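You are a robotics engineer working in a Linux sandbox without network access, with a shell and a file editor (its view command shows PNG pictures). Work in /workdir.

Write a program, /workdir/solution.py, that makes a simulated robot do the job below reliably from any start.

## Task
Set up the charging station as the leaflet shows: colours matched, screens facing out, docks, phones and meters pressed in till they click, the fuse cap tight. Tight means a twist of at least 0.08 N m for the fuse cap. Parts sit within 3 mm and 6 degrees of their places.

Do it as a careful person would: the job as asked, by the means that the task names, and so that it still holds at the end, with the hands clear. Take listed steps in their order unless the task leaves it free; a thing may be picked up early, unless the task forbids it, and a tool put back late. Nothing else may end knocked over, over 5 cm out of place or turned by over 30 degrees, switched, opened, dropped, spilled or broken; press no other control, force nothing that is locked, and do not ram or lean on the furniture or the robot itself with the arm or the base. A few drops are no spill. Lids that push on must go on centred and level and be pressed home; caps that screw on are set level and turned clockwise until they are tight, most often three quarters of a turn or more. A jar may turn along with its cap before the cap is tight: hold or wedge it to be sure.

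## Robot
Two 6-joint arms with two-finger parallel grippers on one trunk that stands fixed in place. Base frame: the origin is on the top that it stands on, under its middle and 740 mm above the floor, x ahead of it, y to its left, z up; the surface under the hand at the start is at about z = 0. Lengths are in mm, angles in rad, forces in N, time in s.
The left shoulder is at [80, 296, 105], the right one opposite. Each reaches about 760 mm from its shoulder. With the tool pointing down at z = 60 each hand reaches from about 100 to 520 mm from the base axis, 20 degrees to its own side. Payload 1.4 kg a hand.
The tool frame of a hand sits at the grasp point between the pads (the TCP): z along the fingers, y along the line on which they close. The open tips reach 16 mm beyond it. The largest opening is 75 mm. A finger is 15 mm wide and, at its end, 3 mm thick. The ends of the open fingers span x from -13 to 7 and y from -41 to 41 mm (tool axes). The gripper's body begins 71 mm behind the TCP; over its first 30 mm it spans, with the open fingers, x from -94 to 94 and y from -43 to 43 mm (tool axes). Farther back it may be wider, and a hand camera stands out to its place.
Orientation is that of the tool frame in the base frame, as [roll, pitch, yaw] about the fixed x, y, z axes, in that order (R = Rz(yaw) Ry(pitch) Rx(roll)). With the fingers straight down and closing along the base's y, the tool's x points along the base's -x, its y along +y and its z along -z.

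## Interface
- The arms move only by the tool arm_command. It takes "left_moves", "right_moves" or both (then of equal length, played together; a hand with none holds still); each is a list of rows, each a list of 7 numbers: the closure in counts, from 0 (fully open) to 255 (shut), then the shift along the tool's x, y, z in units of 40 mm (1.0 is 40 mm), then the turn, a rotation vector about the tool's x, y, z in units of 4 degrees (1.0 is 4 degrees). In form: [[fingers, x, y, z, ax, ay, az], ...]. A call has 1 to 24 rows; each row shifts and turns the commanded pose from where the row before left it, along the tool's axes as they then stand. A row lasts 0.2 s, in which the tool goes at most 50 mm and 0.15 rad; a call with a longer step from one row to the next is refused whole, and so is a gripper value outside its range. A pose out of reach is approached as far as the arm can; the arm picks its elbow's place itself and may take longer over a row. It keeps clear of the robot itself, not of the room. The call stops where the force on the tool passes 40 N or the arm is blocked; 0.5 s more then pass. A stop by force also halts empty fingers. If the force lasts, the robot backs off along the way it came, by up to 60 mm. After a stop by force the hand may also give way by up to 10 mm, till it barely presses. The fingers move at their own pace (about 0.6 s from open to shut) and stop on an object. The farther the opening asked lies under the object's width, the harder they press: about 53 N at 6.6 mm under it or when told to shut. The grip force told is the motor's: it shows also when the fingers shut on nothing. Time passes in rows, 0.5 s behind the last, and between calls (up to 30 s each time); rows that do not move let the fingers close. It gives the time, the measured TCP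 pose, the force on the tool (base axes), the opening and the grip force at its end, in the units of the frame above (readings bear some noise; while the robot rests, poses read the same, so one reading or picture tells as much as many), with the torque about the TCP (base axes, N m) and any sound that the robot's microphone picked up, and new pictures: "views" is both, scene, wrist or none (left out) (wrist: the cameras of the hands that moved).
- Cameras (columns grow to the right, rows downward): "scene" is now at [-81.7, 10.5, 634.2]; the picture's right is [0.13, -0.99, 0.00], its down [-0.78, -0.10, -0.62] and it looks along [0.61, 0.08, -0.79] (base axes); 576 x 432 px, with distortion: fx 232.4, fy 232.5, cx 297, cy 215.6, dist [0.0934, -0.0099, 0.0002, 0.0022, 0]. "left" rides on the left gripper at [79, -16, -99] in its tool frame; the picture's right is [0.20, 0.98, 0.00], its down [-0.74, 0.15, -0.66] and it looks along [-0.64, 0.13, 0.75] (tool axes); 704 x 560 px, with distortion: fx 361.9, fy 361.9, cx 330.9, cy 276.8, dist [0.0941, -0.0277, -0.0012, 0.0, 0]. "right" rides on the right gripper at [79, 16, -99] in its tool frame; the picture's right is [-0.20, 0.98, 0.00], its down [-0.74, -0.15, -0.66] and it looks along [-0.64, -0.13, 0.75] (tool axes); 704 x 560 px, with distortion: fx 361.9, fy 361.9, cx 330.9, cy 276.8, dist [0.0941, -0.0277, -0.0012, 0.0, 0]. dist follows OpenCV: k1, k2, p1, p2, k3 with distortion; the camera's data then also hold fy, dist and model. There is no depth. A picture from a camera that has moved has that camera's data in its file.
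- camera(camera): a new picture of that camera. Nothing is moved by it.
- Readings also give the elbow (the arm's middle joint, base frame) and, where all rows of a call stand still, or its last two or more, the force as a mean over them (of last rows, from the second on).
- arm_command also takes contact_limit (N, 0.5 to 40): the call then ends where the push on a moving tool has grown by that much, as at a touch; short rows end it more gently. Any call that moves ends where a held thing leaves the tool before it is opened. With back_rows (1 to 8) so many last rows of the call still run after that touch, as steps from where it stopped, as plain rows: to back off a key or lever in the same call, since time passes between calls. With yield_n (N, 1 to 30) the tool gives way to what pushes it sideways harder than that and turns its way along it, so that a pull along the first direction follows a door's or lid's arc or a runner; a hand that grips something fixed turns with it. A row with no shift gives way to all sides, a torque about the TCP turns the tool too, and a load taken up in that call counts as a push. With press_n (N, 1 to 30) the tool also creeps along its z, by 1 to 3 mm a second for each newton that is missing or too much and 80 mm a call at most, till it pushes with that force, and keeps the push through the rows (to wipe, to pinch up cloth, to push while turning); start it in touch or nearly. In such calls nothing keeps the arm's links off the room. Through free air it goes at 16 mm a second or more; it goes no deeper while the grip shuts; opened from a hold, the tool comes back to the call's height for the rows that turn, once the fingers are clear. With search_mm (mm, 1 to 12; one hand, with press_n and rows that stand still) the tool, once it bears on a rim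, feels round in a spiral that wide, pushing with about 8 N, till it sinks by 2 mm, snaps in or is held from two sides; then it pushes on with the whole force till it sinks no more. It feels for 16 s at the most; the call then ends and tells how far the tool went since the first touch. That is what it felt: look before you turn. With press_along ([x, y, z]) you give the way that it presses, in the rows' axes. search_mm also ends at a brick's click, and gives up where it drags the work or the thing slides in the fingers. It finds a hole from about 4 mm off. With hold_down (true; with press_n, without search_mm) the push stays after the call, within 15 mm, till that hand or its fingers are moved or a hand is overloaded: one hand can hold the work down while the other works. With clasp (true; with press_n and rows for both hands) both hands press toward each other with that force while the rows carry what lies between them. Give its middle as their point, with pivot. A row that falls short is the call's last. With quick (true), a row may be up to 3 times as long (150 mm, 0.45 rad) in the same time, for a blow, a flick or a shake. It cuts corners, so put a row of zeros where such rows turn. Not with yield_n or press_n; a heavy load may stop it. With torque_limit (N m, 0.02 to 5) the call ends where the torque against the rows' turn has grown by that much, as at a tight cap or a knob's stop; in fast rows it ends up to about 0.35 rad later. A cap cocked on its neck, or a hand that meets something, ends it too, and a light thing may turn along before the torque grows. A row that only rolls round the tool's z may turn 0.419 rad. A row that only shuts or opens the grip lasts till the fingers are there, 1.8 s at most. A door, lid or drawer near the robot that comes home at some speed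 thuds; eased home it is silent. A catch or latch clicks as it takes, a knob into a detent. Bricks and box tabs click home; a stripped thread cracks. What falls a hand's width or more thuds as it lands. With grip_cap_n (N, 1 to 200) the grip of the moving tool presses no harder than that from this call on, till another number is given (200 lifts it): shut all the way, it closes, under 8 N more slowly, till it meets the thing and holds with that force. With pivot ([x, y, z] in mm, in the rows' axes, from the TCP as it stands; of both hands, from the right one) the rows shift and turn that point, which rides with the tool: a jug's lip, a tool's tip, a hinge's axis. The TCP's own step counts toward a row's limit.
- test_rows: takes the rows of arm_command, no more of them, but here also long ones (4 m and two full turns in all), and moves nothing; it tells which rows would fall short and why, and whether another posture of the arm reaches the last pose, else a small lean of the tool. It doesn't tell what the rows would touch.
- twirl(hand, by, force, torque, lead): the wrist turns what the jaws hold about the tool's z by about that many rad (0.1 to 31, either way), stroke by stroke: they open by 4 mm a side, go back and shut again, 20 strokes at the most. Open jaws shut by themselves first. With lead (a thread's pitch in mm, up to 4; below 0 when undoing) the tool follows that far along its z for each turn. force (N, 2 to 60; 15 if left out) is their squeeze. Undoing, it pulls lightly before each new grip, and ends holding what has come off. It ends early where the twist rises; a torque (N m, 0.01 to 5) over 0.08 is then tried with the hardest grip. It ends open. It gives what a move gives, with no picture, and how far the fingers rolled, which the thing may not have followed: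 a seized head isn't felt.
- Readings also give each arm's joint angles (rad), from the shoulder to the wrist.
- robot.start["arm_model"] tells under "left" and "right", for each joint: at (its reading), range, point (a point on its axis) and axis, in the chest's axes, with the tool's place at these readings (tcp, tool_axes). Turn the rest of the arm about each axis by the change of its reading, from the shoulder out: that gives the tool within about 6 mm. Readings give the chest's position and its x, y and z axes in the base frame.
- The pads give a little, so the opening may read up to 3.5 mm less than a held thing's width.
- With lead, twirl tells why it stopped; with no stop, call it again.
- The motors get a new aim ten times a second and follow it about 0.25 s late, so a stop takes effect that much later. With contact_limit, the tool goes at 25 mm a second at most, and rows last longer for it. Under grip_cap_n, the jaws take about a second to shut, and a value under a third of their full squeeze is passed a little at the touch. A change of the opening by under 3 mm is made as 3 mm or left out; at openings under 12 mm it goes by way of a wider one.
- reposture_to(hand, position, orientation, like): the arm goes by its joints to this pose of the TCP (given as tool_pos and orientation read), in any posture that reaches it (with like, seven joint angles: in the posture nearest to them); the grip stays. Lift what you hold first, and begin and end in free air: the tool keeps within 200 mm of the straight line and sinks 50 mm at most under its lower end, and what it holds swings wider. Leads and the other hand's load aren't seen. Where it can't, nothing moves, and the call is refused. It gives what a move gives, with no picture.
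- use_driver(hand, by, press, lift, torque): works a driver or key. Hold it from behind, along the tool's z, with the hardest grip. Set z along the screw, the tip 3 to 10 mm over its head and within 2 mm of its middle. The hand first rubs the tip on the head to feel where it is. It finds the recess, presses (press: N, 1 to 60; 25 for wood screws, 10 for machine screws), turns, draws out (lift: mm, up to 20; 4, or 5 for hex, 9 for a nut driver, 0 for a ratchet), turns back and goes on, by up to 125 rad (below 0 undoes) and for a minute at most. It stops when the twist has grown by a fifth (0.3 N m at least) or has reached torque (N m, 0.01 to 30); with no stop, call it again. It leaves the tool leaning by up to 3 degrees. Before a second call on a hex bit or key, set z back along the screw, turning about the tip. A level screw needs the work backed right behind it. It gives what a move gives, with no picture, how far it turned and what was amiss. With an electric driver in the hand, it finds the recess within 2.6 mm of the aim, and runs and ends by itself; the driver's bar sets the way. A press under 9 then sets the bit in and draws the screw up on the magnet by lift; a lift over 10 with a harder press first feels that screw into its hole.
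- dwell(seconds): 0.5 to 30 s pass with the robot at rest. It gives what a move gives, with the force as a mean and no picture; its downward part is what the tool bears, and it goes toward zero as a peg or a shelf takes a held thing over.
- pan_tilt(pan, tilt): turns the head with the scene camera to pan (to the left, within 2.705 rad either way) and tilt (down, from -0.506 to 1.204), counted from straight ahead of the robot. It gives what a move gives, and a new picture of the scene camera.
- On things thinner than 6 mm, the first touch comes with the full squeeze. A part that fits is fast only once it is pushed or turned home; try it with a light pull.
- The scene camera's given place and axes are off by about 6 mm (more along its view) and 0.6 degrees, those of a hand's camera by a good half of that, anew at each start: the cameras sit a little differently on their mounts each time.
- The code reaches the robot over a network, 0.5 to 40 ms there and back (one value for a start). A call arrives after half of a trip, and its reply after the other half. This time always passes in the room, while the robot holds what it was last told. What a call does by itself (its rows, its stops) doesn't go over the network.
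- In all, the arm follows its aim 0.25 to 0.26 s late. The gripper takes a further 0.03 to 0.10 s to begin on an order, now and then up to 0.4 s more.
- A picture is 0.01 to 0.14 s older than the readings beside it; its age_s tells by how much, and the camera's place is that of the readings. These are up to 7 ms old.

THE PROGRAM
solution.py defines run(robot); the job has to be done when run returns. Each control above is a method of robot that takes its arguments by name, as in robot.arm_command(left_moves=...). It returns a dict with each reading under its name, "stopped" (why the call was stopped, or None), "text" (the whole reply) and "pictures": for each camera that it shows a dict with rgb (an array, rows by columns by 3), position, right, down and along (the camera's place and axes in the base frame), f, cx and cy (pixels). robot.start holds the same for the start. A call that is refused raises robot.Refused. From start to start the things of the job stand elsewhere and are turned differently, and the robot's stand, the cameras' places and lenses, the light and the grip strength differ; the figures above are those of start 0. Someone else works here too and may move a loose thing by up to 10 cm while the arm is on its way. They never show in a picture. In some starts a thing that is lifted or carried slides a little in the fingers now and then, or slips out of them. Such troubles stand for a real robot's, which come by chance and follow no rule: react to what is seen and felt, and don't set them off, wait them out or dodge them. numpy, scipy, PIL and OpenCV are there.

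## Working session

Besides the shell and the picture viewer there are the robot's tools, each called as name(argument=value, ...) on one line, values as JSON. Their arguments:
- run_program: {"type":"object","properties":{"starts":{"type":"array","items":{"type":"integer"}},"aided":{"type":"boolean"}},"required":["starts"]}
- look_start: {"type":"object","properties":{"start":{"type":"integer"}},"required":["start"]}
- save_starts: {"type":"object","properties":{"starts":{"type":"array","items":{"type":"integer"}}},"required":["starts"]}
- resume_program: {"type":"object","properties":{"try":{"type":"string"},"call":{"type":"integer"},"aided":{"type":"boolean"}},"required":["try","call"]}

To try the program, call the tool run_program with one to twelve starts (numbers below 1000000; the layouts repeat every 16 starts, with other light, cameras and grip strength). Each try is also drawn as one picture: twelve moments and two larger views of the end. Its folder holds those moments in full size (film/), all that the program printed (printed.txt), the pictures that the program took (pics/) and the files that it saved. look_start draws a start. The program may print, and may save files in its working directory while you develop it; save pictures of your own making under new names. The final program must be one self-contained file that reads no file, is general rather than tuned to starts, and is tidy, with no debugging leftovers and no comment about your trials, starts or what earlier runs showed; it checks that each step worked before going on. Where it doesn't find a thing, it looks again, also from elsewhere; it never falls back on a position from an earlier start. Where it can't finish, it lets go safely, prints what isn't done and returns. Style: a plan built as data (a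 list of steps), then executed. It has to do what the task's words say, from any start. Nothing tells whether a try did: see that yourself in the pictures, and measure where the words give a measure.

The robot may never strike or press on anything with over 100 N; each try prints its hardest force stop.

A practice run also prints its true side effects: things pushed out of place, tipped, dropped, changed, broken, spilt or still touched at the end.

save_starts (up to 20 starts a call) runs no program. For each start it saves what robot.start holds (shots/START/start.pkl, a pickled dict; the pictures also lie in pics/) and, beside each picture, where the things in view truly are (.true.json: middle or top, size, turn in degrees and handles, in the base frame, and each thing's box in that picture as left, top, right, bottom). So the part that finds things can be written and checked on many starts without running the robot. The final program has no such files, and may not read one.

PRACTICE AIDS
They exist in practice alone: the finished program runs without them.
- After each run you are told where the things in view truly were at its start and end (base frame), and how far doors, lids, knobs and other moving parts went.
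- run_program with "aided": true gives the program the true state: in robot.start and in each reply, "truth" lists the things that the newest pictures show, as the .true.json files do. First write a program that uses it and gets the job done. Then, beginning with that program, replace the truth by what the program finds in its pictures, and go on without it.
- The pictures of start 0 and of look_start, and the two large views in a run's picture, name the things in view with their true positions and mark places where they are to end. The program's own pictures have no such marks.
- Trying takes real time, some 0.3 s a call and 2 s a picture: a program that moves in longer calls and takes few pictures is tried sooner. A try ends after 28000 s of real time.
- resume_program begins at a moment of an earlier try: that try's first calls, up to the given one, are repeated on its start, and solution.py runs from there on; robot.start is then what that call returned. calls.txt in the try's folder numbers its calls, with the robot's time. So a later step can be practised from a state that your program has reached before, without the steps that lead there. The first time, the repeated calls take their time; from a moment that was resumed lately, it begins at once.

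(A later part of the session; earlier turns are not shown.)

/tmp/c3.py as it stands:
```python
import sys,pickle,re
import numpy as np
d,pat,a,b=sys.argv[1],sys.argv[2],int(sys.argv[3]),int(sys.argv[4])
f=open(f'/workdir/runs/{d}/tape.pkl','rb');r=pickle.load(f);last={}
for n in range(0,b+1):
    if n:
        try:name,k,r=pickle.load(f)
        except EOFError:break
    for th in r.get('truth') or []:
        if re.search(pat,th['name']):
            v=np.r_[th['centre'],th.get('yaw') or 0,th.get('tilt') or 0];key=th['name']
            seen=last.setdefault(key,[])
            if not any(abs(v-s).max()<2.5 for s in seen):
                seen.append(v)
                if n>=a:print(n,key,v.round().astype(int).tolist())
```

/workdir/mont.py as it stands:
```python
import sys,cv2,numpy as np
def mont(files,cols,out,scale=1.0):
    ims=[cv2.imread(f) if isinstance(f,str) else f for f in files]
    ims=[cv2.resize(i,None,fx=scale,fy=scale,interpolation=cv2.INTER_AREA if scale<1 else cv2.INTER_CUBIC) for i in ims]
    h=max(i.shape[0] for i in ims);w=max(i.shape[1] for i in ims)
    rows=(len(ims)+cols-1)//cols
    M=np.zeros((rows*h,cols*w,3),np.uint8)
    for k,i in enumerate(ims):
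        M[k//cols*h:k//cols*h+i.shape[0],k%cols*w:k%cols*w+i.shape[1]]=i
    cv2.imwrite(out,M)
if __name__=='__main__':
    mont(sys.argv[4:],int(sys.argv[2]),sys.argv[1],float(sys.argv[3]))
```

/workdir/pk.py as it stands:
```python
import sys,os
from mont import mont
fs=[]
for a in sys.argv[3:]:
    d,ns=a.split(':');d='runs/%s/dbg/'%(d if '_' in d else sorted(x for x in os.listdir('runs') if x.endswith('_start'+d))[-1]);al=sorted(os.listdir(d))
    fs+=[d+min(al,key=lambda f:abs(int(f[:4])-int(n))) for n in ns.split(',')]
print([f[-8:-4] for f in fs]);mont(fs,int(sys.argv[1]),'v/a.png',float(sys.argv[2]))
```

run_program(starts=[100,112,113,114,115,116,117,118,119,120,121,127], aided=true)

```text
start 100: the program ran to its end; ended at 1087 s after 625 calls; force stops 0; side effects: none; picture: runs/033_start100/film.png
truly, at the start (base frame, mm): back rest middle [422.0, -168.0, 51.0], turned -119.0 degrees; back rest middle [461.0, -189.0, 51.0], turned -119.0 degrees; back rest middle [499.0, -211.0, 51.0], turned -119.0 degrees; back rest middle [538.0, -232.0, 51.0], turned -119.0 degrees; red dock middle [248.0, 97.0, 15.0], turned 163.0 degrees; red phone middle [382.0, 363.0, 70.0], turned -83.0 degrees; plug-in meter middle [277.0, -7.0, 41.0], turned -88.0 degrees; yellow dock middle [618.0, 392.0, 13.0], turned -37.0 degrees; yellow phone middle [485.0, 377.0, 70.0], turned -83.0 degrees; plug-in meter middle [278.0, -55.0, 41.0], turned -88.0 degrees; green phone middle [331.0, 357.0, 70.0], turned -83.0 degrees; plug-in meter middle [280.0, -103.0, 41.0], turned -88.0 degrees; blue dock middle [346.0, -21.0, 15.0], turned 77.0 degrees; blue phone middle [434.0, 370.0, 70.0], turned -83.0 degrees; plug-in meter middle [282.0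, -151.0, 41.0], turned -88.0 degrees; fuse cap middle [157.0, -201.0, 10.0], turned 108.0 degrees
truly, at the end (base frame, mm): back rest middle [460.0, 182.0, 59.0], turned -90.0 degrees; back rest middle [461.0, 260.0, 59.0], turned -90.0 degrees; back rest middle [460.0, 104.0, 59.0], turned -90.0 degrees; back rest middle [460.0, 26.0, 59.0], turned -90.0 degrees; red dock middle [440.0, 260.0, 41.0], turned -89.0 degrees; red phone middle [450.0, 260.0, 110.0], turned -89.0 degrees; plug-in meter middle [384.0, 260.0, 57.0], turned -90.0 degrees; yellow dock middle [440.0, 182.0, 41.0], turned -89.0 degrees; yellow phone middle [450.0, 182.0, 110.0], turned -89.0 degrees; plug-in meter middle [384.0, 182.0, 57.0], turned -90.0 degrees; green dock middle [440.0, 104.0, 41.0], turned -89.0 degrees; green phone middle [450.0, 104.0, 110.0], turned -89.0 degrees; plug-in meter middle [384.0, 104.0, 57.0], turned -90.0 degrees; blue dock middle [440.0, 26.0, 41.0], turned -89.0 degrees; blue phone middle [450.0, 26.0, 110.0], turned -90.0 degrees; plug-in meter middle [384.0, 26.0, 57.0], turned -89.0 degrees
done
clock 1087 calls 625 cpu 77

start 112: the program ran to its end; ended at 996 s after 572 calls; force stops 0; side effects: none; picture: runs/033_start112/film.png
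truly, at the start (base frame, mm): back rest middle [362.0, -293.0, 51.0], turned -93.0 degrees; back rest middle [406.0, -296.0, 51.0], turned -93.0 degrees; back rest middle [450.0, -298.0, 51.0], turned -93.0 degrees; back rest middle [493.0, -300.0, 51.0], turned -93.0 degrees; red dock middle [384.0, -199.0, 15.0], turned -26.0 degrees; red phone middle [417.0, 358.0, 70.0], turned -116.0 degrees; plug-in meter middle [265.0, 40.0, 41.0], turned -94.0 degrees; yellow dock middle [280.0, 263.0, 15.0], turned 63.0 degrees; yellow phone middle [511.0, 312.0, 70.0], turned -116.0 degrees; plug-in meter middle [261.0, -8.0, 41.0], turned -94.0 degrees; green dock middle [298.0, 149.0, 15.0], turned -87.0 degrees; green phone middle [371.0, 381.0, 70.0], turned -116.0 degrees; plug-in meter middle [258.0, -56.0, 41.0], turned -94.0 degrees; blue dock middle [200.0, 181.0, 14.0], turned 139.0 degrees; blue phone middle [464.0, 335.0, 70.0], turned -116.0 degrees; plug-in meter middle [254.0, -104.0, 41.0], turned -94.0 degrees
truly, at the end (base frame, mm): back rest middle [459.0, 160.0, 59.0], turned -90.0 degrees; back rest middle [460.0, 82.0, 59.0], turned -90.0 degrees; back rest middle [460.0, 4.0, 59.0], turned -90.0 degrees; back rest middle [460.0, -74.0, 59.0], turned -91.0 degrees; red dock middle [440.0, 160.0, 41.0], turned -89.0 degrees; red phone middle [450.0, 160.0, 110.0], turned -89.0 degrees; plug-in meter middle [384.0, 160.0, 57.0], turned -89.0 degrees; yellow dock middle [440.0, 82.0, 41.0], turned -90.0 degrees; yellow phone middle [450.0, 82.0, 110.0], turned -90.0 degrees; plug-in meter middle [384.0, 82.0, 57.0], turned -90.0 degrees; green dock middle [440.0, 4.0, 41.0], turned -90.0 degrees; green phone middle [450.0, 4.0, 110.0], turned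 -90.0 degrees; plug-in meter middle [384.0, -74.0, 57.0], turned -90.0 degrees; blue dock middle [440.0, -74.0, 41.0], turned -91.0 degrees; blue phone middle [450.0, -74.0, 110.0], turned -89.0 degrees; plug-in meter middle [384.0, 4.0, 57.0], turned -90.0 degrees
the red dock: the red dock has moved
the red dock: the red dock slipped out of the hand
LOST red dock [181.  39.  41.] #259
done
clock 996 calls 572 cpu 89

start 113: the program ran to its end; ended at 933 s after 548 calls; force stops 0; side effects: none; picture: runs/033_start113/film.png
truly, at the start (base frame, mm): back rest middle [374.0, -277.0, 51.0], turned -103.0 degrees; back rest middle [417.0, -286.0, 51.0], turned -103.0 degrees; back rest middle [460.0, -296.0, 51.0], turned -103.0 degrees; back rest middle [503.0, -306.0, 51.0], turned -103.0 degrees; red dock middle [316.0, 146.0, 15.0], turned -64.0 degrees; red phone middle [418.0, 257.0, 70.0], turned -93.0 degrees; plug-in meter middle [290.0, -149.0, 41.0], turned -86.0 degrees; yellow dock middle [382.0, 362.0, 15.0], turned -93.0 degrees; yellow phone middle [522.0, 252.0, 70.0], turned -93.0 degrees; plug-in meter middle [293.0, -197.0, 41.0], turned -86.0 degrees; green dock middle [128.0, 36.0, 13.0], turned -55.0 degrees; green phone middle [366.0, 260.0, 70.0], turned -93.0 degrees; plug-in meter middle [296.0, -245.0, 41.0], turned -86.0 degrees; blue dock middle [210.0, 80.0, 15.0], turned -118.0 degrees; blue phone middle [470.0, 255.0, 70.0], turned -93.0 degrees; plug-in meter middle [299.0, -293.0, 41.0], turned -86.0 degrees
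truly, at the end (base frame, mm): back rest middle [459.0, 110.0, 59.0], turned -90.0 degrees; back rest middle [460.0, 32.0, 59.0], turned -90.0 degrees; back rest middle [461.0, -46.0, 59.0], turned -90.0 degrees; back rest middle [461.0, -124.0, 59.0], turned -90.0 degrees; red dock middle [440.0, 110.0, 41.0], turned -90.0 degrees; red phone middle [450.0, 110.0, 110.0], turned -90.0 degrees; plug-in meter middle [384.0, 110.0, 57.0], turned -90.0 degrees; yellow dock middle [440.0, 32.0, 41.0], turned -90.0 degrees; yellow phone middle [450.0, 32.0, 110.0], turned -90.0 degrees; plug-in meter middle [384.0, 32.0, 57.0], turned -89.0 degrees; green dock middle [440.0, -46.0, 41.0], turned -90.0 degrees; green phone middle [450.0, -46.0, 110.0], turned -90.0 degrees; plug-in meter middle [384.0, -46.0, 57.0], turned -89.0 degrees; blue dock middle [440.0, -124.0, 41.0], turned -90.0 degrees; blue phone middle [450.0, -124.0, 110.0], turned -90.0 degrees; plug-in meter middle [384.0, -124.0, 57.0], turned -89.0 degrees
done
clock 933 calls 548 cpu 78

start 114: the program ran to its end; ended at 1058 s after 620 calls; force stops 0; side effects: none; picture: runs/033_start114/film.png
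truly, at the start (base frame, mm): back rest middle [341.0, -222.0, 51.0], turned -105.0 degrees; back rest middle [384.0, -233.0, 51.0], turned -105.0 degrees; back rest middle [426.0, -244.0, 51.0], turned -105.0 degrees; back rest middle [469.0, -255.0, 51.0], turned -105.0 degrees; red dock middle [275.0, -136.0, 15.0], turned -139.0 degrees; red phone middle [432.0, 392.0, 70.0], turned -78.0 degrees; plug-in meter middle [167.0, -33.0, 41.0], turned -77.0 degrees; yellow dock middle [317.0, 302.0, 15.0], turned -75.0 degrees; yellow phone middle [533.0, 414.0, 70.0], turned -78.0 degrees; plug-in meter middle [178.0, -80.0, 41.0], turned -77.0 degrees; green dock middle [159.0, 158.0, 15.0], turned -7.0 degrees; green phone middle [381.0, 381.0, 70.0], turned -78.0 degrees; plug-in meter middle [189.0, -126.0, 41.0], turned -77.0 degrees; blue dock middle [99.0, 143.0, 13.0], turned 158.0 degrees; blue phone middle [482.0, 403.0, 70.0], turned -78.0 degrees; plug-in meter middle [200.0, -173.0, 41.0], turned -77.0 degrees
truly, at the end (base frame, mm): red dock middle [390.0, 210.0, 41.0], turned -89.0 degrees; red phone middle [400.0, 210.0, 110.0], turned -89.0 degrees; plug-in meter middle [334.0, -24.0, 57.0], turned -90.0 degrees; yellow dock middle [390.0, 132.0, 41.0], turned -90.0 degrees; yellow phone middle [400.0, 132.0, 110.0], turned -90.0 degrees; plug-in meter middle [334.0, 210.0, 57.0], turned -90.0 degrees; green dock middle [390.0, 54.0, 41.0], turned -89.0 degrees; green phone middle [400.0, 54.0, 110.0], turned -90.0 degrees; plug-in meter middle [334.0, 132.0, 57.0], turned -90.0 degrees; blue dock middle [390.0, -24.0, 41.0], turned -90.0 degrees; blue phone middle [400.0, -24.0, 110.0], turned -90.0 degrees; plug-in meter middle [334.0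, 54.0, 57.0], turned -90.0 degrees; fuse cap middle [390.0, -88.0, 50.0], turned 55.0 degrees; meter holder middle [189.0, -126.0, 11.0], turned -76.0 degrees; back rest holder middle [405.0, -239.0, 14.0], turned -104.0 degrees; phone holder middle [458.0, 398.0, 17.0], turned -78.0 degrees
done
clock 1058 calls 620 cpu 84

start 115: the program ran to its end; ended at 1021 s after 598 calls; force stops 0; side effects: none; picture: runs/033_start115/film.png
truly, at the start (base frame, mm): back rest middle [375.0, -260.0, 51.0], turned -91.0 degrees; back rest middle [419.0, -261.0, 51.0], turned -91.0 degrees; back rest middle [463.0, -262.0, 51.0], turned -91.0 degrees; back rest middle [507.0, -262.0, 51.0], turned -91.0 degrees; red dock middle [200.0, 158.0, 14.0], turned -149.0 degrees; red phone middle [322.0, 382.0, 70.0], turned -73.0 degrees; plug-in meter middle [282.0, 2.0, 41.0], turned -81.0 degrees; yellow dock middle [212.0, 5.0, 15.0], turned 89.0 degrees; yellow phone middle [422.0, 414.0, 70.0], turned -73.0 degrees; plug-in meter middle [290.0, -45.0, 41.0], turned -81.0 degrees; green dock middle [511.0, 110.0, 15.0], turned 2.0 degrees; green phone middle [273.0, 367.0, 70.0], turned -73.0 degrees; plug-in meter middle [298.0, -93.0, 41.0], turned -81.0 degrees; blue dock middle [296.0, 140.0, 15.0], turned 0.0 degrees; blue phone middle [372.0, 398.0, 70.0], turned -73.0 degrees; plug-in meter middle [306.0, -140.0, 41.0], turned -81.0 degrees
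truly, at the end (base frame, mm): back rest middle [460.0, 210.0, 59.0], turned -90.0 degrees; back rest middle [460.0, 132.0, 59.0], turned -90.0 degrees; back rest middle [460.0, 54.0, 59.0], turned -90.0 degrees; back rest middle [460.0, -24.0, 59.0], turned -90.0 degrees; red dock middle [440.0, 210.0, 41.0], turned -90.0 degrees; red phone middle [450.0, 210.0, 110.0], turned -90.0 degrees; plug-in meter middle [384.0, 210.0, 57.0], turned -90.0 degrees; yellow dock middle [440.0, 132.0, 41.0], turned -90.0 degrees; yellow phone middle [450.0, 132.0, 110.0], turned -90.0 degrees; plug-in meter middle [384.0, 132.0, 57.0], turned -90.0 degrees; green dock middle [440.0, 54.0, 41.0], turned -90.0 degrees; green phone middle [450.0, 54.0, 110.0], turned -90.0 degrees; plug-in meter middle [384.0, -24.0, 57.0], turned -89.0 degrees; blue dock middle [440.0, -24.0, 41.0], turned -89.0 degrees; blue phone middle [450.0, -24.0, 110.0], turned -90.0 degrees; plug-in meter middle [384.0, 54.0, 57.0], turned -89.0 degrees
done
clock 1021 calls 598 cpu 76

start 116: the program ran to its end; ended at 1754 s after 801 calls; force stops 0; side effects: none; picture: runs/033_start116/film.png
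truly, at the start (base frame, mm): back rest middle [422.0, -168.0, 51.0], turned -119.0 degrees; back rest middle [461.0, -189.0, 51.0], turned -119.0 degrees; back rest middle [499.0, -211.0, 51.0], turned -119.0 degrees; back rest middle [538.0, -232.0, 51.0], turned -119.0 degrees; red dock middle [248.0, 97.0, 15.0], turned 163.0 degrees; red phone middle [382.0, 363.0, 70.0], turned -83.0 degrees; plug-in meter middle [277.0, -7.0, 41.0], turned -88.0 degrees; yellow dock middle [618.0, 392.0, 13.0], turned -37.0 degrees; yellow phone middle [485.0, 377.0, 70.0], turned -83.0 degrees; plug-in meter middle [278.0, -55.0, 41.0], turned -88.0 degrees; green phone middle [331.0, 357.0, 70.0], turned -83.0 degrees; plug-in meter middle [280.0, -103.0, 41.0], turned -88.0 degrees; blue dock middle [346.0, -21.0, 15.0], turned 77.0 degrees; blue phone middle [434.0, 370.0, 70.0], turned -83.0 degrees; plug-in meter middle [282.0, -151.0, 41.0], turned -88.0 degrees; fuse cap middle [157.0, -201.0, 10.0], turned 108.0 degrees
truly, at the end (base frame, mm): back rest middle [459.0, 26.0, 59.0], turned -90.0 degrees; red dock middle [440.0, 260.0, 41.0], turned -90.0 degrees; red phone middle [450.0, 260.0, 110.0], turned -90.0 degrees; plug-in meter middle [384.0, 260.0, 57.0], turned -89.0 degrees; yellow dock middle [440.0, 182.0, 41.0], turned -90.0 degrees; yellow phone middle [450.0, 182.0, 110.0], turned -90.0 degrees; plug-in meter middle [384.0, 182.0, 57.0], turned -89.0 degrees; green dock middle [440.0, 104.0, 41.0], turned -90.0 degrees; green phone middle [450.0, 104.0, 110.0], turned -90.0 degrees; plug-in meter middle [328.0, -111.0, 16.0], turned -116.0 degrees; blue dock middle [440.0, 26.0, 41.0], turned -90.0 degrees; blue phone middle [450.0, 26.0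, 110.0], turned -90.0 degrees; plug-in meter middle [384.0, 26.0, 57.0], turned -90.0 degrees; fuse cap middle [440.0, -38.0, 50.0], turned 1.0 degrees; phone holder middle [408.0, 367.0, 17.0], turned -83.0 degrees; meter holder middle [280.0, -103.0, 11.0], turned -88.0 degrees
the arm was stopped on its way; trying another way
the yellow dock: the fingers missed the yellow dock
the hand is caught; trying another way
the green bay's meter: the fingers missed the meter
the green bay's meter: the meter was not found
the green bay's meter: no meter got into its seat
not done: the green bay's meter
clock 1754 calls 801 cpu 415

start 117: the program ran to its end; ended at 952 s after 553 calls; force stops 0; side effects: none; picture: runs/033_start117/film.png
truly, at the start (base frame, mm): back rest middle [419.0, -289.0, 51.0], turned -88.0 degrees; back rest middle [463.0, -288.0, 51.0], turned -88.0 degrees; back rest middle [507.0, -286.0, 51.0], turned -88.0 degrees; back rest middle [551.0, -285.0, 51.0], turned -88.0 degrees; red dock middle [157.0, 0.0, 13.0], turned 86.0 degrees; red phone middle [432.0, 301.0, 70.0], turned -92.0 degrees; plug-in meter middle [319.0, -106.0, 41.0], turned -112.0 degrees; yellow dock middle [121.0, 197.0, 13.0], turned 54.0 degrees; yellow phone middle [535.0, 299.0, 70.0], turned -92.0 degrees; plug-in meter middle [301.0, -150.0, 41.0], turned -112.0 degrees; green dock middle [312.0, 180.0, 15.0], turned -134.0 degrees; green phone middle [379.0, 303.0, 70.0], turned -92.0 degrees; plug-in meter middle [282.0, -195.0, 41.0], turned -112.0 degrees; blue dock middle [243.0, 160.0, 15.0], turned -82.0 degrees; blue phone middle [483.0, 300.0, 70.0], turned -92.0 degrees; plug-in meter middle [264.0, -239.0, 41.0],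 turned -112.0 degrees
truly, at the end (base frame, mm): back rest middle [460.0, 160.0, 59.0], turned -90.0 degrees; back rest middle [460.0, 82.0, 59.0], turned -90.0 degrees; back rest middle [459.0, 4.0, 59.0], turned -90.0 degrees; back rest middle [460.0, -74.0, 59.0], turned -90.0 degrees; red dock middle [440.0, 160.0, 41.0], turned -90.0 degrees; red phone middle [450.0, 160.0, 110.0], turned -89.0 degrees; plug-in meter middle [384.0, 160.0, 57.0], turned -89.0 degrees; yellow dock middle [440.0, 82.0, 41.0], turned -90.0 degrees; yellow phone middle [450.0, 82.0, 110.0], turned -90.0 degrees; plug-in meter middle [384.0, 82.0, 57.0], turned -90.0 degrees; green dock middle [440.0, 4.0, 41.0], turned -90.0 degrees; green phone middle [450.0, 4.0, 110.0], turned -90.0 degrees; plug-in meter middle [384.0, 4.0, 57.0], turned -89.0 degrees; blue dock middle [440.0, -74.0, 41.0], turned -90.0 degrees; blue phone middle [450.0, -74.0, 110.0], turned -90.0 degrees; plug-in meter middle [384.0, -74.0, 57.0], turned -89.0 degrees
the red dock: the red dock has moved
done
clock 952 calls 553 cpu 73

start 118: the program ran to its end; ended at 1020 s after 602 calls; force stops 0; side effects: none; picture: runs/033_start118/film.png
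truly, at the start (base frame, mm): back rest middle [361.0, -229.0, 51.0], turned -76.0 degrees; back rest middle [403.0, -218.0, 51.0], turned -76.0 degrees; back rest middle [446.0, -208.0, 51.0], turned -76.0 degrees; back rest middle [489.0, -198.0, 51.0], turned -76.0 degrees; red dock middle [158.0, 90.0, 13.0], turned -114.0 degrees; red phone middle [338.0, 335.0, 70.0], turned -72.0 degrees; plug-in meter middle [261.0, 0.0, 41.0], turned -95.0 degrees; yellow dock middle [302.0, 131.0, 15.0], turned 38.0 degrees; yellow phone middle [436.0, 369.0, 70.0], turned -70.0 degrees; plug-in meter middle [257.0, -48.0, 41.0], turned -95.0 degrees; green dock middle [236.0, 166.0, 15.0], turned 109.0 degrees; green phone middle [289.0, 316.0, 70.0], turned -71.0 degrees; plug-in meter middle [252.0, -96.0, 41.0], turned -95.0 degrees; blue dock middle [204.0, 244.0, 15.0], turned 126.0 degrees; blue phone middle [387.0, 352.0, 70.0], turned -72.0 degrees; plug-in meter middle [248.0, -144.0, 41.0], turned -95.0 degrees
truly, at the end (base frame, mm): back rest middle [460.0, 210.0, 59.0], turned -90.0 degrees; back rest middle [460.0, 132.0, 59.0], turned -90.0 degrees; back rest middle [461.0, 54.0, 59.0], turned -90.0 degrees; back rest middle [460.0, -24.0, 59.0], turned -91.0 degrees; red dock middle [440.0, 210.0, 41.0], turned -90.0 degrees; red phone middle [450.0, 210.0, 110.0], turned -90.0 degrees; plug-in meter middle [384.0, 210.0, 57.0], turned -90.0 degrees; yellow dock middle [440.0, 132.0, 41.0], turned -90.0 degrees; yellow phone middle [450.0, 132.0, 110.0], turned -90.0 degrees; plug-in meter middle [384.0, 132.0, 57.0], turned -91.0 degrees; green dock middle [440.0, 54.0, 41.0], turned -90.0 degrees; green phone middle [450.0, 54.0, 110.0], turned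 -89.0 degrees; plug-in meter middle [384.0, 54.0, 57.0], turned -90.0 degrees; blue dock middle [440.0, -24.0, 41.0], turned -90.0 degrees; blue phone middle [450.0, -24.0, 110.0], turned -89.0 degrees; plug-in meter middle [384.0, -24.0, 57.0], turned -90.0 degrees
done
clock 1020 calls 602 cpu 72

start 119: the program ran to its end; ended at 1697 s after 744 calls; force stops 0; side effects: none; picture: runs/033_start119/film.png
truly, at the start (base frame, mm): back rest middle [374.0, -179.0, 51.0], turned -60.0 degrees; back rest middle [413.0, -158.0, 51.0], turned -60.0 degrees; back rest middle [451.0, -136.0, 51.0], turned -60.0 degrees; back rest middle [489.0, -114.0, 51.0], turned -60.0 degrees; red dock middle [345.0, 387.0, 15.0], turned -166.0 degrees; red phone middle [415.0, 499.0, 70.0], turned -86.0 degrees; plug-in meter middle [223.0, 112.0, 41.0], turned -77.0 degrees; yellow dock middle [269.0, 304.0, 15.0], turned -172.0 degrees; yellow phone middle [518.0, 507.0, 70.0], turned -86.0 degrees; plug-in meter middle [234.0, 66.0, 41.0], turned -77.0 degrees; green dock middle [300.0, 191.0, 15.0], turned 137.0 degrees; green phone middle [363.0, 495.0, 70.0], turned -86.0 degrees; plug-in meter middle [245.0, 19.0, 41.0], turned -77.0 degrees; blue dock middle [327.0, 74.0, 15.0], turned 93.0 degrees; blue phone middle [466.0, 503.0, 70.0], turned -86.0 degrees; plug-in meter middle [257.0, -28.0, 41.0], turned -77.0 degrees
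truly, at the end (base frame, mm): red dock middle [440.0, 310.0, 41.0], turned -90.0 degrees; red phone middle [450.0, 310.0, 110.0], turned -89.0 degrees; plug-in meter middle [384.0, 310.0, 57.0], turned -90.0 degrees; yellow dock middle [440.0, 232.0, 41.0], turned -90.0 degrees; yellow phone middle [450.0, 232.0, 110.0], turned -90.0 degrees; plug-in meter middle [384.0, 232.0, 57.0], turned -90.0 degrees; green dock middle [440.0, 154.0, 41.0], turned -90.0 degrees; green phone middle [450.0, 154.0, 110.0], turned -90.0 degrees; plug-in meter middle [284.0, 12.0, 8.0], turned -167.0 degrees; blue dock middle [440.0, 76.0, 41.0], turned -90.0 degrees; blue phone middle [450.0, 76.0, 110.0], turned -90.0 degrees; plug-in meter middle [384.0, 154.0, 57.0], turned -90.0 degrees; fuse cap middle [440.0, 12.0, 50.0], turned 101.0 degrees; phone holder middle [441.0, 501.0, 17.0], turned -86.0 degrees; back rest holder middle [432.0, -147.0, 14.0], turned -60.0 degrees; meter holder middle [245.0, 19.0, 11.0], turned -77.0 degrees
the red bay's meter: the fingers missed the meter
the red bay's meter: the meter was not found
the green bay's meter: the meter was not where it had been
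the blue bay's meter: no meter got into its seat
the blue bay's meter: the meter was not found
not done: the blue bay's meter
clock 1697 calls 744 cpu 420

start 120: the program ran to its end; ended at 1174 s after 703 calls; force stops 0; side effects: none; picture: runs/033_start120/film.png
truly, at the start (base frame, mm): back rest middle [354.0, -257.0, 51.0], turned -94.0 degrees; back rest middle [398.0, -260.0, 51.0], turned -94.0 degrees; back rest middle [441.0, -263.0, 51.0], turned -94.0 degrees; back rest middle [485.0, -266.0, 51.0], turned -94.0 degrees; red dock middle [486.0, -163.0, 15.0], turned -179.0 degrees; red phone middle [392.0, 394.0, 70.0], turned -63.0 degrees; plug-in meter middle [216.0, -46.0, 41.0], turned -69.0 degrees; yellow dock middle [245.0, 152.0, 15.0], turned 177.0 degrees; yellow phone middle [484.0, 442.0, 70.0], turned -63.0 degrees; plug-in meter middle [233.0, -91.0, 41.0], turned -69.0 degrees; green dock middle [266.0, 298.0, 15.0], turned 103.0 degrees; green phone middle [345.0, 371.0, 70.0], turned -63.0 degrees; plug-in meter middle [250.0, -135.0, 41.0], turned -69.0 degrees; blue dock middle [230.0, 367.0, 15.0], turned 177.0 degrees; blue phone middle [438.0, 418.0, 70.0], turned -63.0 degrees; plug-in meter middle [268.0, -180.0, 41.0], turned -69.0 degrees
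truly, at the end (base frame, mm): back rest middle [411.0, 210.0, 59.0], turned -90.0 degrees; back rest middle [410.0, 132.0, 59.0], turned -90.0 degrees; back rest middle [410.0, 54.0, 59.0], turned -90.0 degrees; back rest middle [410.0, -24.0, 59.0], turned -90.0 degrees; red dock middle [390.0, 210.0, 41.0], turned -90.0 degrees; red phone middle [400.0, 210.0, 110.0], turned -90.0 degrees; plug-in meter middle [334.0, 210.0, 57.0], turned -90.0 degrees; yellow dock middle [390.0, 132.0, 41.0], turned -90.0 degrees; yellow phone middle [400.0, 132.0, 110.0], turned -90.0 degrees; plug-in meter middle [334.0, 132.0, 57.0], turned -89.0 degrees; green dock middle [390.0, 54.0, 41.0], turned -91.0 degrees; green phone middle [400.0, 54.0, 110.0], turned -90.0 degrees; plug-in meter middle [334.0, 54.0, 57.0], turned -90.0 degrees; blue dock middle [390.0, -24.0, 41.0], turned -89.0 degrees; blue phone middle [400.0, -24.0, 110.0], turned -90.0 degrees; plug-in meter middle [334.0, -24.0, 57.0], turned -90.0 degrees
the back rest did not go into its seat; trying another way
done
clock 1174 calls 703 cpu 89

start 121: the program ran to its end; ended at 942 s after 548 calls; force stops 0; side effects: none; picture: runs/033_start121/film.png
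truly, at the start (base frame, mm): back rest middle [421.0, -314.0, 50.0], turned -88.0 degrees; back rest middle [468.0, -312.0, 51.0], turned -88.0 degrees; back rest middle [512.0, -310.0, 51.0], turned -88.0 degrees; back rest middle [556.0, -309.0, 51.0], turned -88.0 degrees; red dock middle [368.0, 201.0, 15.0], turned -136.0 degrees; red phone middle [377.0, 307.0, 70.0], turned -75.0 degrees; plug-in meter middle [236.0, -129.0, 41.0], turned -74.0 degrees; yellow dock middle [264.0, 167.0, 15.0], turned 27.0 degrees; yellow phone middle [477.0, 334.0, 70.0], turned -75.0 degrees; plug-in meter middle [248.0, -175.0, 41.0], turned -74.0 degrees; green dock middle [89.0, 77.0, 13.0], turned 109.0 degrees; green phone middle [325.0, 294.0, 70.0], turned -75.0 degrees; plug-in meter middle [261.0, -221.0, 41.0], turned -74.0 degrees; blue dock middle [308.0, 42.0, 15.0], turned 159.0 degrees; blue phone middle [427.0, 320.0, 70.0], turned -75.0 degrees; plug-in meter middle [274.0, -268.0, 41.0], turned -74.0 degrees
truly, at the end (base frame, mm): back rest middle [460.0, 110.0, 59.0], turned -90.0 degrees; back rest middle [460.0, 32.0, 59.0], turned -90.0 degrees; back rest middle [460.0, -46.0, 59.0], turned -90.0 degrees; back rest middle [461.0, -124.0, 59.0], turned -90.0 degrees; red dock middle [440.0, 110.0, 41.0], turned -90.0 degrees; red phone middle [450.0, 110.0, 110.0], turned -90.0 degrees; plug-in meter middle [384.0, 110.0, 57.0], turned -89.0 degrees; yellow dock middle [440.0, 32.0, 41.0], turned -90.0 degrees; yellow phone middle [450.0, 32.0, 110.0], turned -89.0 degrees; plug-in meter middle [384.0, 32.0, 57.0], turned -89.0 degrees; green dock middle [440.0, -46.0, 41.0], turned -90.0 degrees; green phone middle [450.0, -46.0, 110.0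], turned -90.0 degrees; plug-in meter middle [384.0, -124.0, 57.0], turned -90.0 degrees; blue dock middle [440.0, -124.0, 41.0], turned -90.0 degrees; blue phone middle [450.0, -124.0, 110.0], turned -90.0 degrees; plug-in meter middle [384.0, -46.0, 57.0], turned -89.0 degrees
done
clock 942 calls 548 cpu 67

start 127: the program ran to its end; ended at 1106 s after 667 calls; force stops 0; side effects: none; picture: runs/033_start127/film.png
truly, at the start (base frame, mm): back rest middle [325.0, -81.0, 51.0], turned -88.0 degrees; back rest middle [369.0, -79.0, 51.0], turned -88.0 degrees; back rest middle [413.0, -78.0, 51.0], turned -88.0 degrees; back rest middle [457.0, -77.0, 51.0], turned -88.0 degrees; fuse middle [217.0, -126.0, 24.0], turned -87.0 degrees; red dock middle [231.0, 134.0, 15.0], turned -59.0 degrees; red phone middle [322.0, 431.0, 70.0], turned -89.0 degrees; plug-in meter middle [207.0, 66.0, 41.0], turned -87.0 degrees; yellow dock middle [250.0, 279.0, 15.0], turned 12.0 degrees; yellow phone middle [426.0, 433.0, 70.0], turned -89.0 degrees; plug-in meter middle [209.0, 18.0, 41.0], turned -87.0 degrees; green dock middle [184.0, 297.0, 15.0], turned -28.0 degrees; green phone middle [270.0, 430.0, 70.0], turned -89.0 degrees; plug-in meter middle [212.0, -30.0, 41.0], turned -87.0 degrees; blue dock middle [318.0, 578.0, 14.0], turned 94.0 degrees; blue phone middle [374.0, 432.0, 70.0], turned -89.0 degrees
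truly, at the end (base frame, mm): back rest middle [410.0, 310.0, 59.0], turned -90.0 degrees; back rest middle [410.0, 232.0, 59.0], turned -90.0 degrees; back rest middle [410.0, 154.0, 59.0], turned -90.0 degrees; back rest middle [410.0, 76.0, 59.0], turned -90.0 degrees; red dock middle [390.0, 310.0, 41.0], turned -89.0 degrees; red phone middle [400.0, 310.0, 110.0], turned -89.0 degrees; plug-in meter middle [334.0, 154.0, 57.0], turned -90.0 degrees; yellow dock middle [390.0, 232.0, 41.0], turned -90.0 degrees; yellow phone middle [400.0, 232.0, 110.0], turned -90.0 degrees; plug-in meter middle [334.0, 76.0, 57.0], turned -90.0 degrees; green dock middle [390.0, 154.0, 41.0], turned -90.0 degrees; green phone middle [400.0, 154.0, 110.0], turned -90.0 degrees; plug-in meter middle [334.0, 232.0, 57.0], turned -90.0 degrees; blue dock middle [390.0, 76.0, 41.0], turned -89.0 degrees; blue phone middle [400.0, 76.0, 110.0], turned -90.0 degrees; plug-in meter middle [334.0, 310.0, 57.0], turned -90.0 degrees
the fuse cap: the fuse cap has moved
done
clock 1106 calls 667 cpu 81
```

```bash
cd /workdir; for s in 116 119; do echo == $s; n=$(grep -n "fingers missed the meter" runs/033_start$s/log.txt | head -1 | cut -d: -f1); sed -n "$((n-32)),$((n+2))p" runs/033_start$s/log.txt | cut -c1-190; done
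```

```text
== 116
1062.4 #594       sight [17. -3.  0.] [ 0.32 -0.25  5.62]
1062.4 #594       sight [33. -6.  0.] [ 0.32 -0.25 10.62]
1063.9 #595     lower [-0.86  0.62 -4.07] F [-0.5  0.3  0.4]
1063.9 #595    held True 312 0.83 [ 0.03  0.07 -0.07  0.13  0.1   0.18]
1063.9 #595    fit station ok 376 0.96 [ 0.02  0.57 -0.13  0.1   0.09  0.33]
1063.9 #595   miss [-1.87 -0.01  5.99  0.47  1.74 -0.11] depth 10 F [-0.5  0.3  0.4]
1065.9 #596     move l 0.1 err [-1.54 -0.9   1.14] dq [ 3. -0. -7. 13. -2. -0.] lag [  3. -15.  22. -27.  13.  -0.] 
1067.0 #597     press 6 [-1.9  -0.19  0.58] F [-0.5 -0.7 11.9] 
1068.2 #598     press 10 [-2.87  0.14 -0.14] F [-0.8  0.3 15.2] 
1069.3 #599    TEXT arm_command None ['heard: snap']
1069.3 #599     press 14 [-4.68  1.19 -3.51] F [-1.4  0.3 18.1] 
1070.7 #600     press 10.0 [-1.87 -0.38 -0.6 ] F [1.1 1.1 1.6] 
1070.7 #600    held True 312 0.87 [ 0.19  0.14  0.07  0.19 -0.04  0.31]
1070.7 #600    fit station ok 407 0.97 [-0.82 -0.2  -0.77  0.22  0.2  -0.01]
1070.7 #600   miss [-1.06 -0.18 -0.03  0.03  0.09 -0.03] depth 10 F [1.1 1.1 1.6]
1072.5 #602     fingers 35.1 35.2 0.1
1074.5 #603     move l 0.25 err [ 0.25 -0.12  1.43] dq [-1. -2. -2.  1. -1. -1.] lag [  1. -13. -13.  13.   3.   3.] 
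1074.5 #603    fit station ok 291 0.97 [-0.15 -0.49  0.69 -0.06 -0.11  0.05]
1074.5 #603    fit meter ok 284 0.98 [ 0.09 -0.08 -0.36 -0.21  0.08  0.44]
1074.5 #603 STEP the green bay's meter
1074.5 #603 ROUTE meter [ 289.73 -109.47   11.64] -1 [('left', 't36 z48 w24', array([399.73,  94.81]))]
1078.6 #605     move l 1.0 err [-1.34  0.68 -0.96] dq [ 1. -5. 11. -4. -3.  4.] lag [  5.  29. -26.  16.  15.   7.] 
1078.6 #605    fit station ok 338 0.94 [ 1.24 -1.26 -0.66 -0.57  0.13  0.05]
1078.6 #605    fit meter rack NO 112 0.79 [-1.35 -0.57  1.08 -0.35  0.11 -0.06]
1078.6 #605    fit meter ok 289 0.73 [-2.47  0.23  1.66  0.56  1.96  0.89]
1078.6 #605    fit meter ok 276 0.95 [ 0.62 -0.25  0.54 -0.23 -0.7   1.26]
1080.7 #606     move l 0.3 err [ 1.45 -7.75 16.99] dq [  4. -28. -10. -17.   3.   1.] lag [-13.  53.  25.   5. -17. -11.] 
1080.7 #606    fit station ok 272 0.96 [ 0.55  0.46 -1.13 -0.17  0.16  0.14]
1080.7 #606    fit meter NO 345 0.23 [-0.26 -2.34  3.97  2.95  1.96 -0.68]
1082.4 #607     move l 0.2 err [  5.16 -20.06  18.14] dq [  6. -20. -18. -63.  -1.   2.] lag [-13.  43.  33.  51. -11.  -5.] 
1084.2 #608     move l 0.2 err [  5.42 -19.53  17.6 ] dq [  5. -19. -17. -63.  -0.   1.] lag [-11.  43.  32.  75.  -1. -14.] 
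1085.7 #610     fingers 35 35.2 0.3
1085.7 #610 TROUBLE the green bay's meter: the fingers missed the meter
1087.4 #611     move l 0.3 err [-0.26  0.22  1.59] dq [-1. -7.  5. -4. -3. -1.] lag [  1. -17. -20.  16.   3.   1.] 
1092.9 #613     move l 1.0 err [ 1.62 -0.78 -0.11] dq [14. -2.  5. -9.  8. 11.] lag [-20.  -2.   9.  23. -19. -21.] 
== 119
 910.2 #503    TEXT arm_command None ['heard: snap']
 910.2 #503     press 6 [-1.03 -0.16 -1.32] F [2.3 0.3 5.5] 
 911.3 #504     press 4.0 [-0.29 -0.14 -0.82] F [0.5 0.8 0.6] 
 911.3 #504    held True 459 0.87 [ 0.06 -0.01 -0.04 -0.04  0.05  0.04]
 911.3 #504    fit station NO 69 0.67 [ 4.4  -2.15  2.58 -0.31 -0.85 -0.26]
 911.3 #504    fit red phone ok 415 0.98 [-0.81  0.01 -0.39 -0.06  0.17  0.01]
 911.3 #504    fit green phone ok 356 0.79 [-0.15  0.02 -0.17  0.39  0.14 -0.  ]
 911.3 #504    fit blue phone NO 10 1.00 [-0.    0.   -0.03  0.19 -0.16  0.  ]
 911.3 #504    fit yellow dock NO 15 0.93 [ 0.1  -0.25  0.02 -0.27 -0.11  0.33]
 911.3 #504   miss [-0.01 -0.07 -0.48  0.03  0.03  0.04] depth 6.4 F [0.5 0.8 0.6]
 913.4 #506     fingers 69.5 69.5 0.1
 915.6 #507     move l 0.25 err [ 0.88 -0.24  1.2 ] dq [-0. -3.  1. -6. -1. -0.] lag [  1.  20. -16.  19.   1.   1.] 
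 915.6 #507    fit red phone ok 335 0.97 [ 0.27 -0.1  -0.24 -0.15  0.04  0.2 ]
 915.6 #507    fit yellow phone ok 311 1.00 [ 0.11 -0.21 -0.25 -0.11 -0.06 -0.1 ]
 915.6 #507    fit green phone ok 244 0.97 [ 0.07 -0.32 -0.44  0.23  0.27  0.22]
 915.6 #507    fit blue phone NO 8 1.00 [-0.09 -0.07 -0.02  0.19 -0.16  0.01]
 915.6 #507    fit yellow phone ok 311 1.00 [ 0.03 -0.02 -0.   -0.03 -0.01 -0.04]
 915.6 #507 STEP the red bay's meter
 915.6 #507 ROUTE meter [250.94  23.33  10.  ] 17 [('left', 't28 z48 w24', array([385.  , 316.31]))]
 920.0 #509     move l 1.0 err [-0.23 -0.07 -0.19] dq [-2. -3.  3. -4. -5. -4.] lag [ 8. 20. 11. 15. 16. 14.] 
 920.0 #509    fit station ok 398 0.98 [ 0.05 -2.51 -0.1  -0.53 -0.11 -0.1 ]
 920.0 #509    fit meter rack ok 93 0.91 [-0.35  0.27  0.24 -0.01  0.48 -0.3 ]
 920.0 #509    fit meter ok 198 0.93 [ 0.69  1.62  0.56 -0.34 -1.3   0.96]
 920.0 #509    fit meter ok 241 1.00 [ 0.47  1.12  0.74  1.53  0.12 -0.45]
 920.0 #509    fit meter ok 256 0.85 [ 0.03  0.3   0.36  0.42  0.   -1.49]
 920.0 #509    fit meter ok 268 0.88 [-0.23 -0.23  0.82  0.13 -0.17 -1.71]
 921.9 #510     move l 0.3 err [ 3.32 -8.89 16.36] dq [  5. -26. -29.   1.   3.  -1.] lag [  1.  45.  44. -12. -17. -10.] 
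 921.9 #510    fit station ok 360 0.98 [-0.54 -0.73 -1.1  -0.04  0.09  0.04]
 921.9 #510    fit meter NO 286 0.10 [ 1.22 -2.27  0.63  2.37  0.55  0.87]
 923.6 #511     move l 0.2 err [  9.56 -23.25  12.34] dq [  3. -18. -17. -76.  -6.  14.] lag [-10.  35.  31.  65.  -5.  -4.] 
 925.5 #512     move l 0.2 err [  9.5  -22.69  12.11] dq [  3. -17. -17. -73.  -5.  13.] lag [ -9.  34.  31.  85.  18. -25.] 
 927.1 #514     fingers 35 35.6 0.3
 927.1 #514 TROUBLE the red bay's meter: the fingers missed the meter
 928.8 #515     move l 0.3 err [ 0.68 -0.5   0.38] dq [-1.  1. -2. -1. -1. -1.] lag [  2. -18. -12.  13.   1.   2.] 
 933.2 #517     move l 1.0 err [-0.43 -0.3  -0.55] dq [ 2.  2. -1.  1.  2.  4.] lag [ -8. -19. -14.  11. -12. -15.] 
```

```bash
cd /workdir; python pk.py 3 0.6 033_start116:605 033_start116:606 033_start116:611 033_start119:509 033_start119:510 033_start119:515; python /tmp/c3.py 033_start116 'meter' 600 614; python /tmp/c3.py 033_start119 'meter' 505 518
```

```text
['0605', '0606', '0615', '0509', '0510', '0517']
606 plug-in meter [283, -109, 44, -87, 17]
607 plug-in meter [285, -116, 45, -86, 32]
607 plug-in meter [282, -154, 42, -88, 8]
611 plug-in meter [282, -115, 44, -80, 30]
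611 plug-in meter [282, -152, 42, -89, 3]
510 plug-in meter [247, 11, 44, -74, 19]
511 plug-in meter [251, 2, 44, -73, 41]
511 plug-in meter [258, -35, 44, -76, 17]
```

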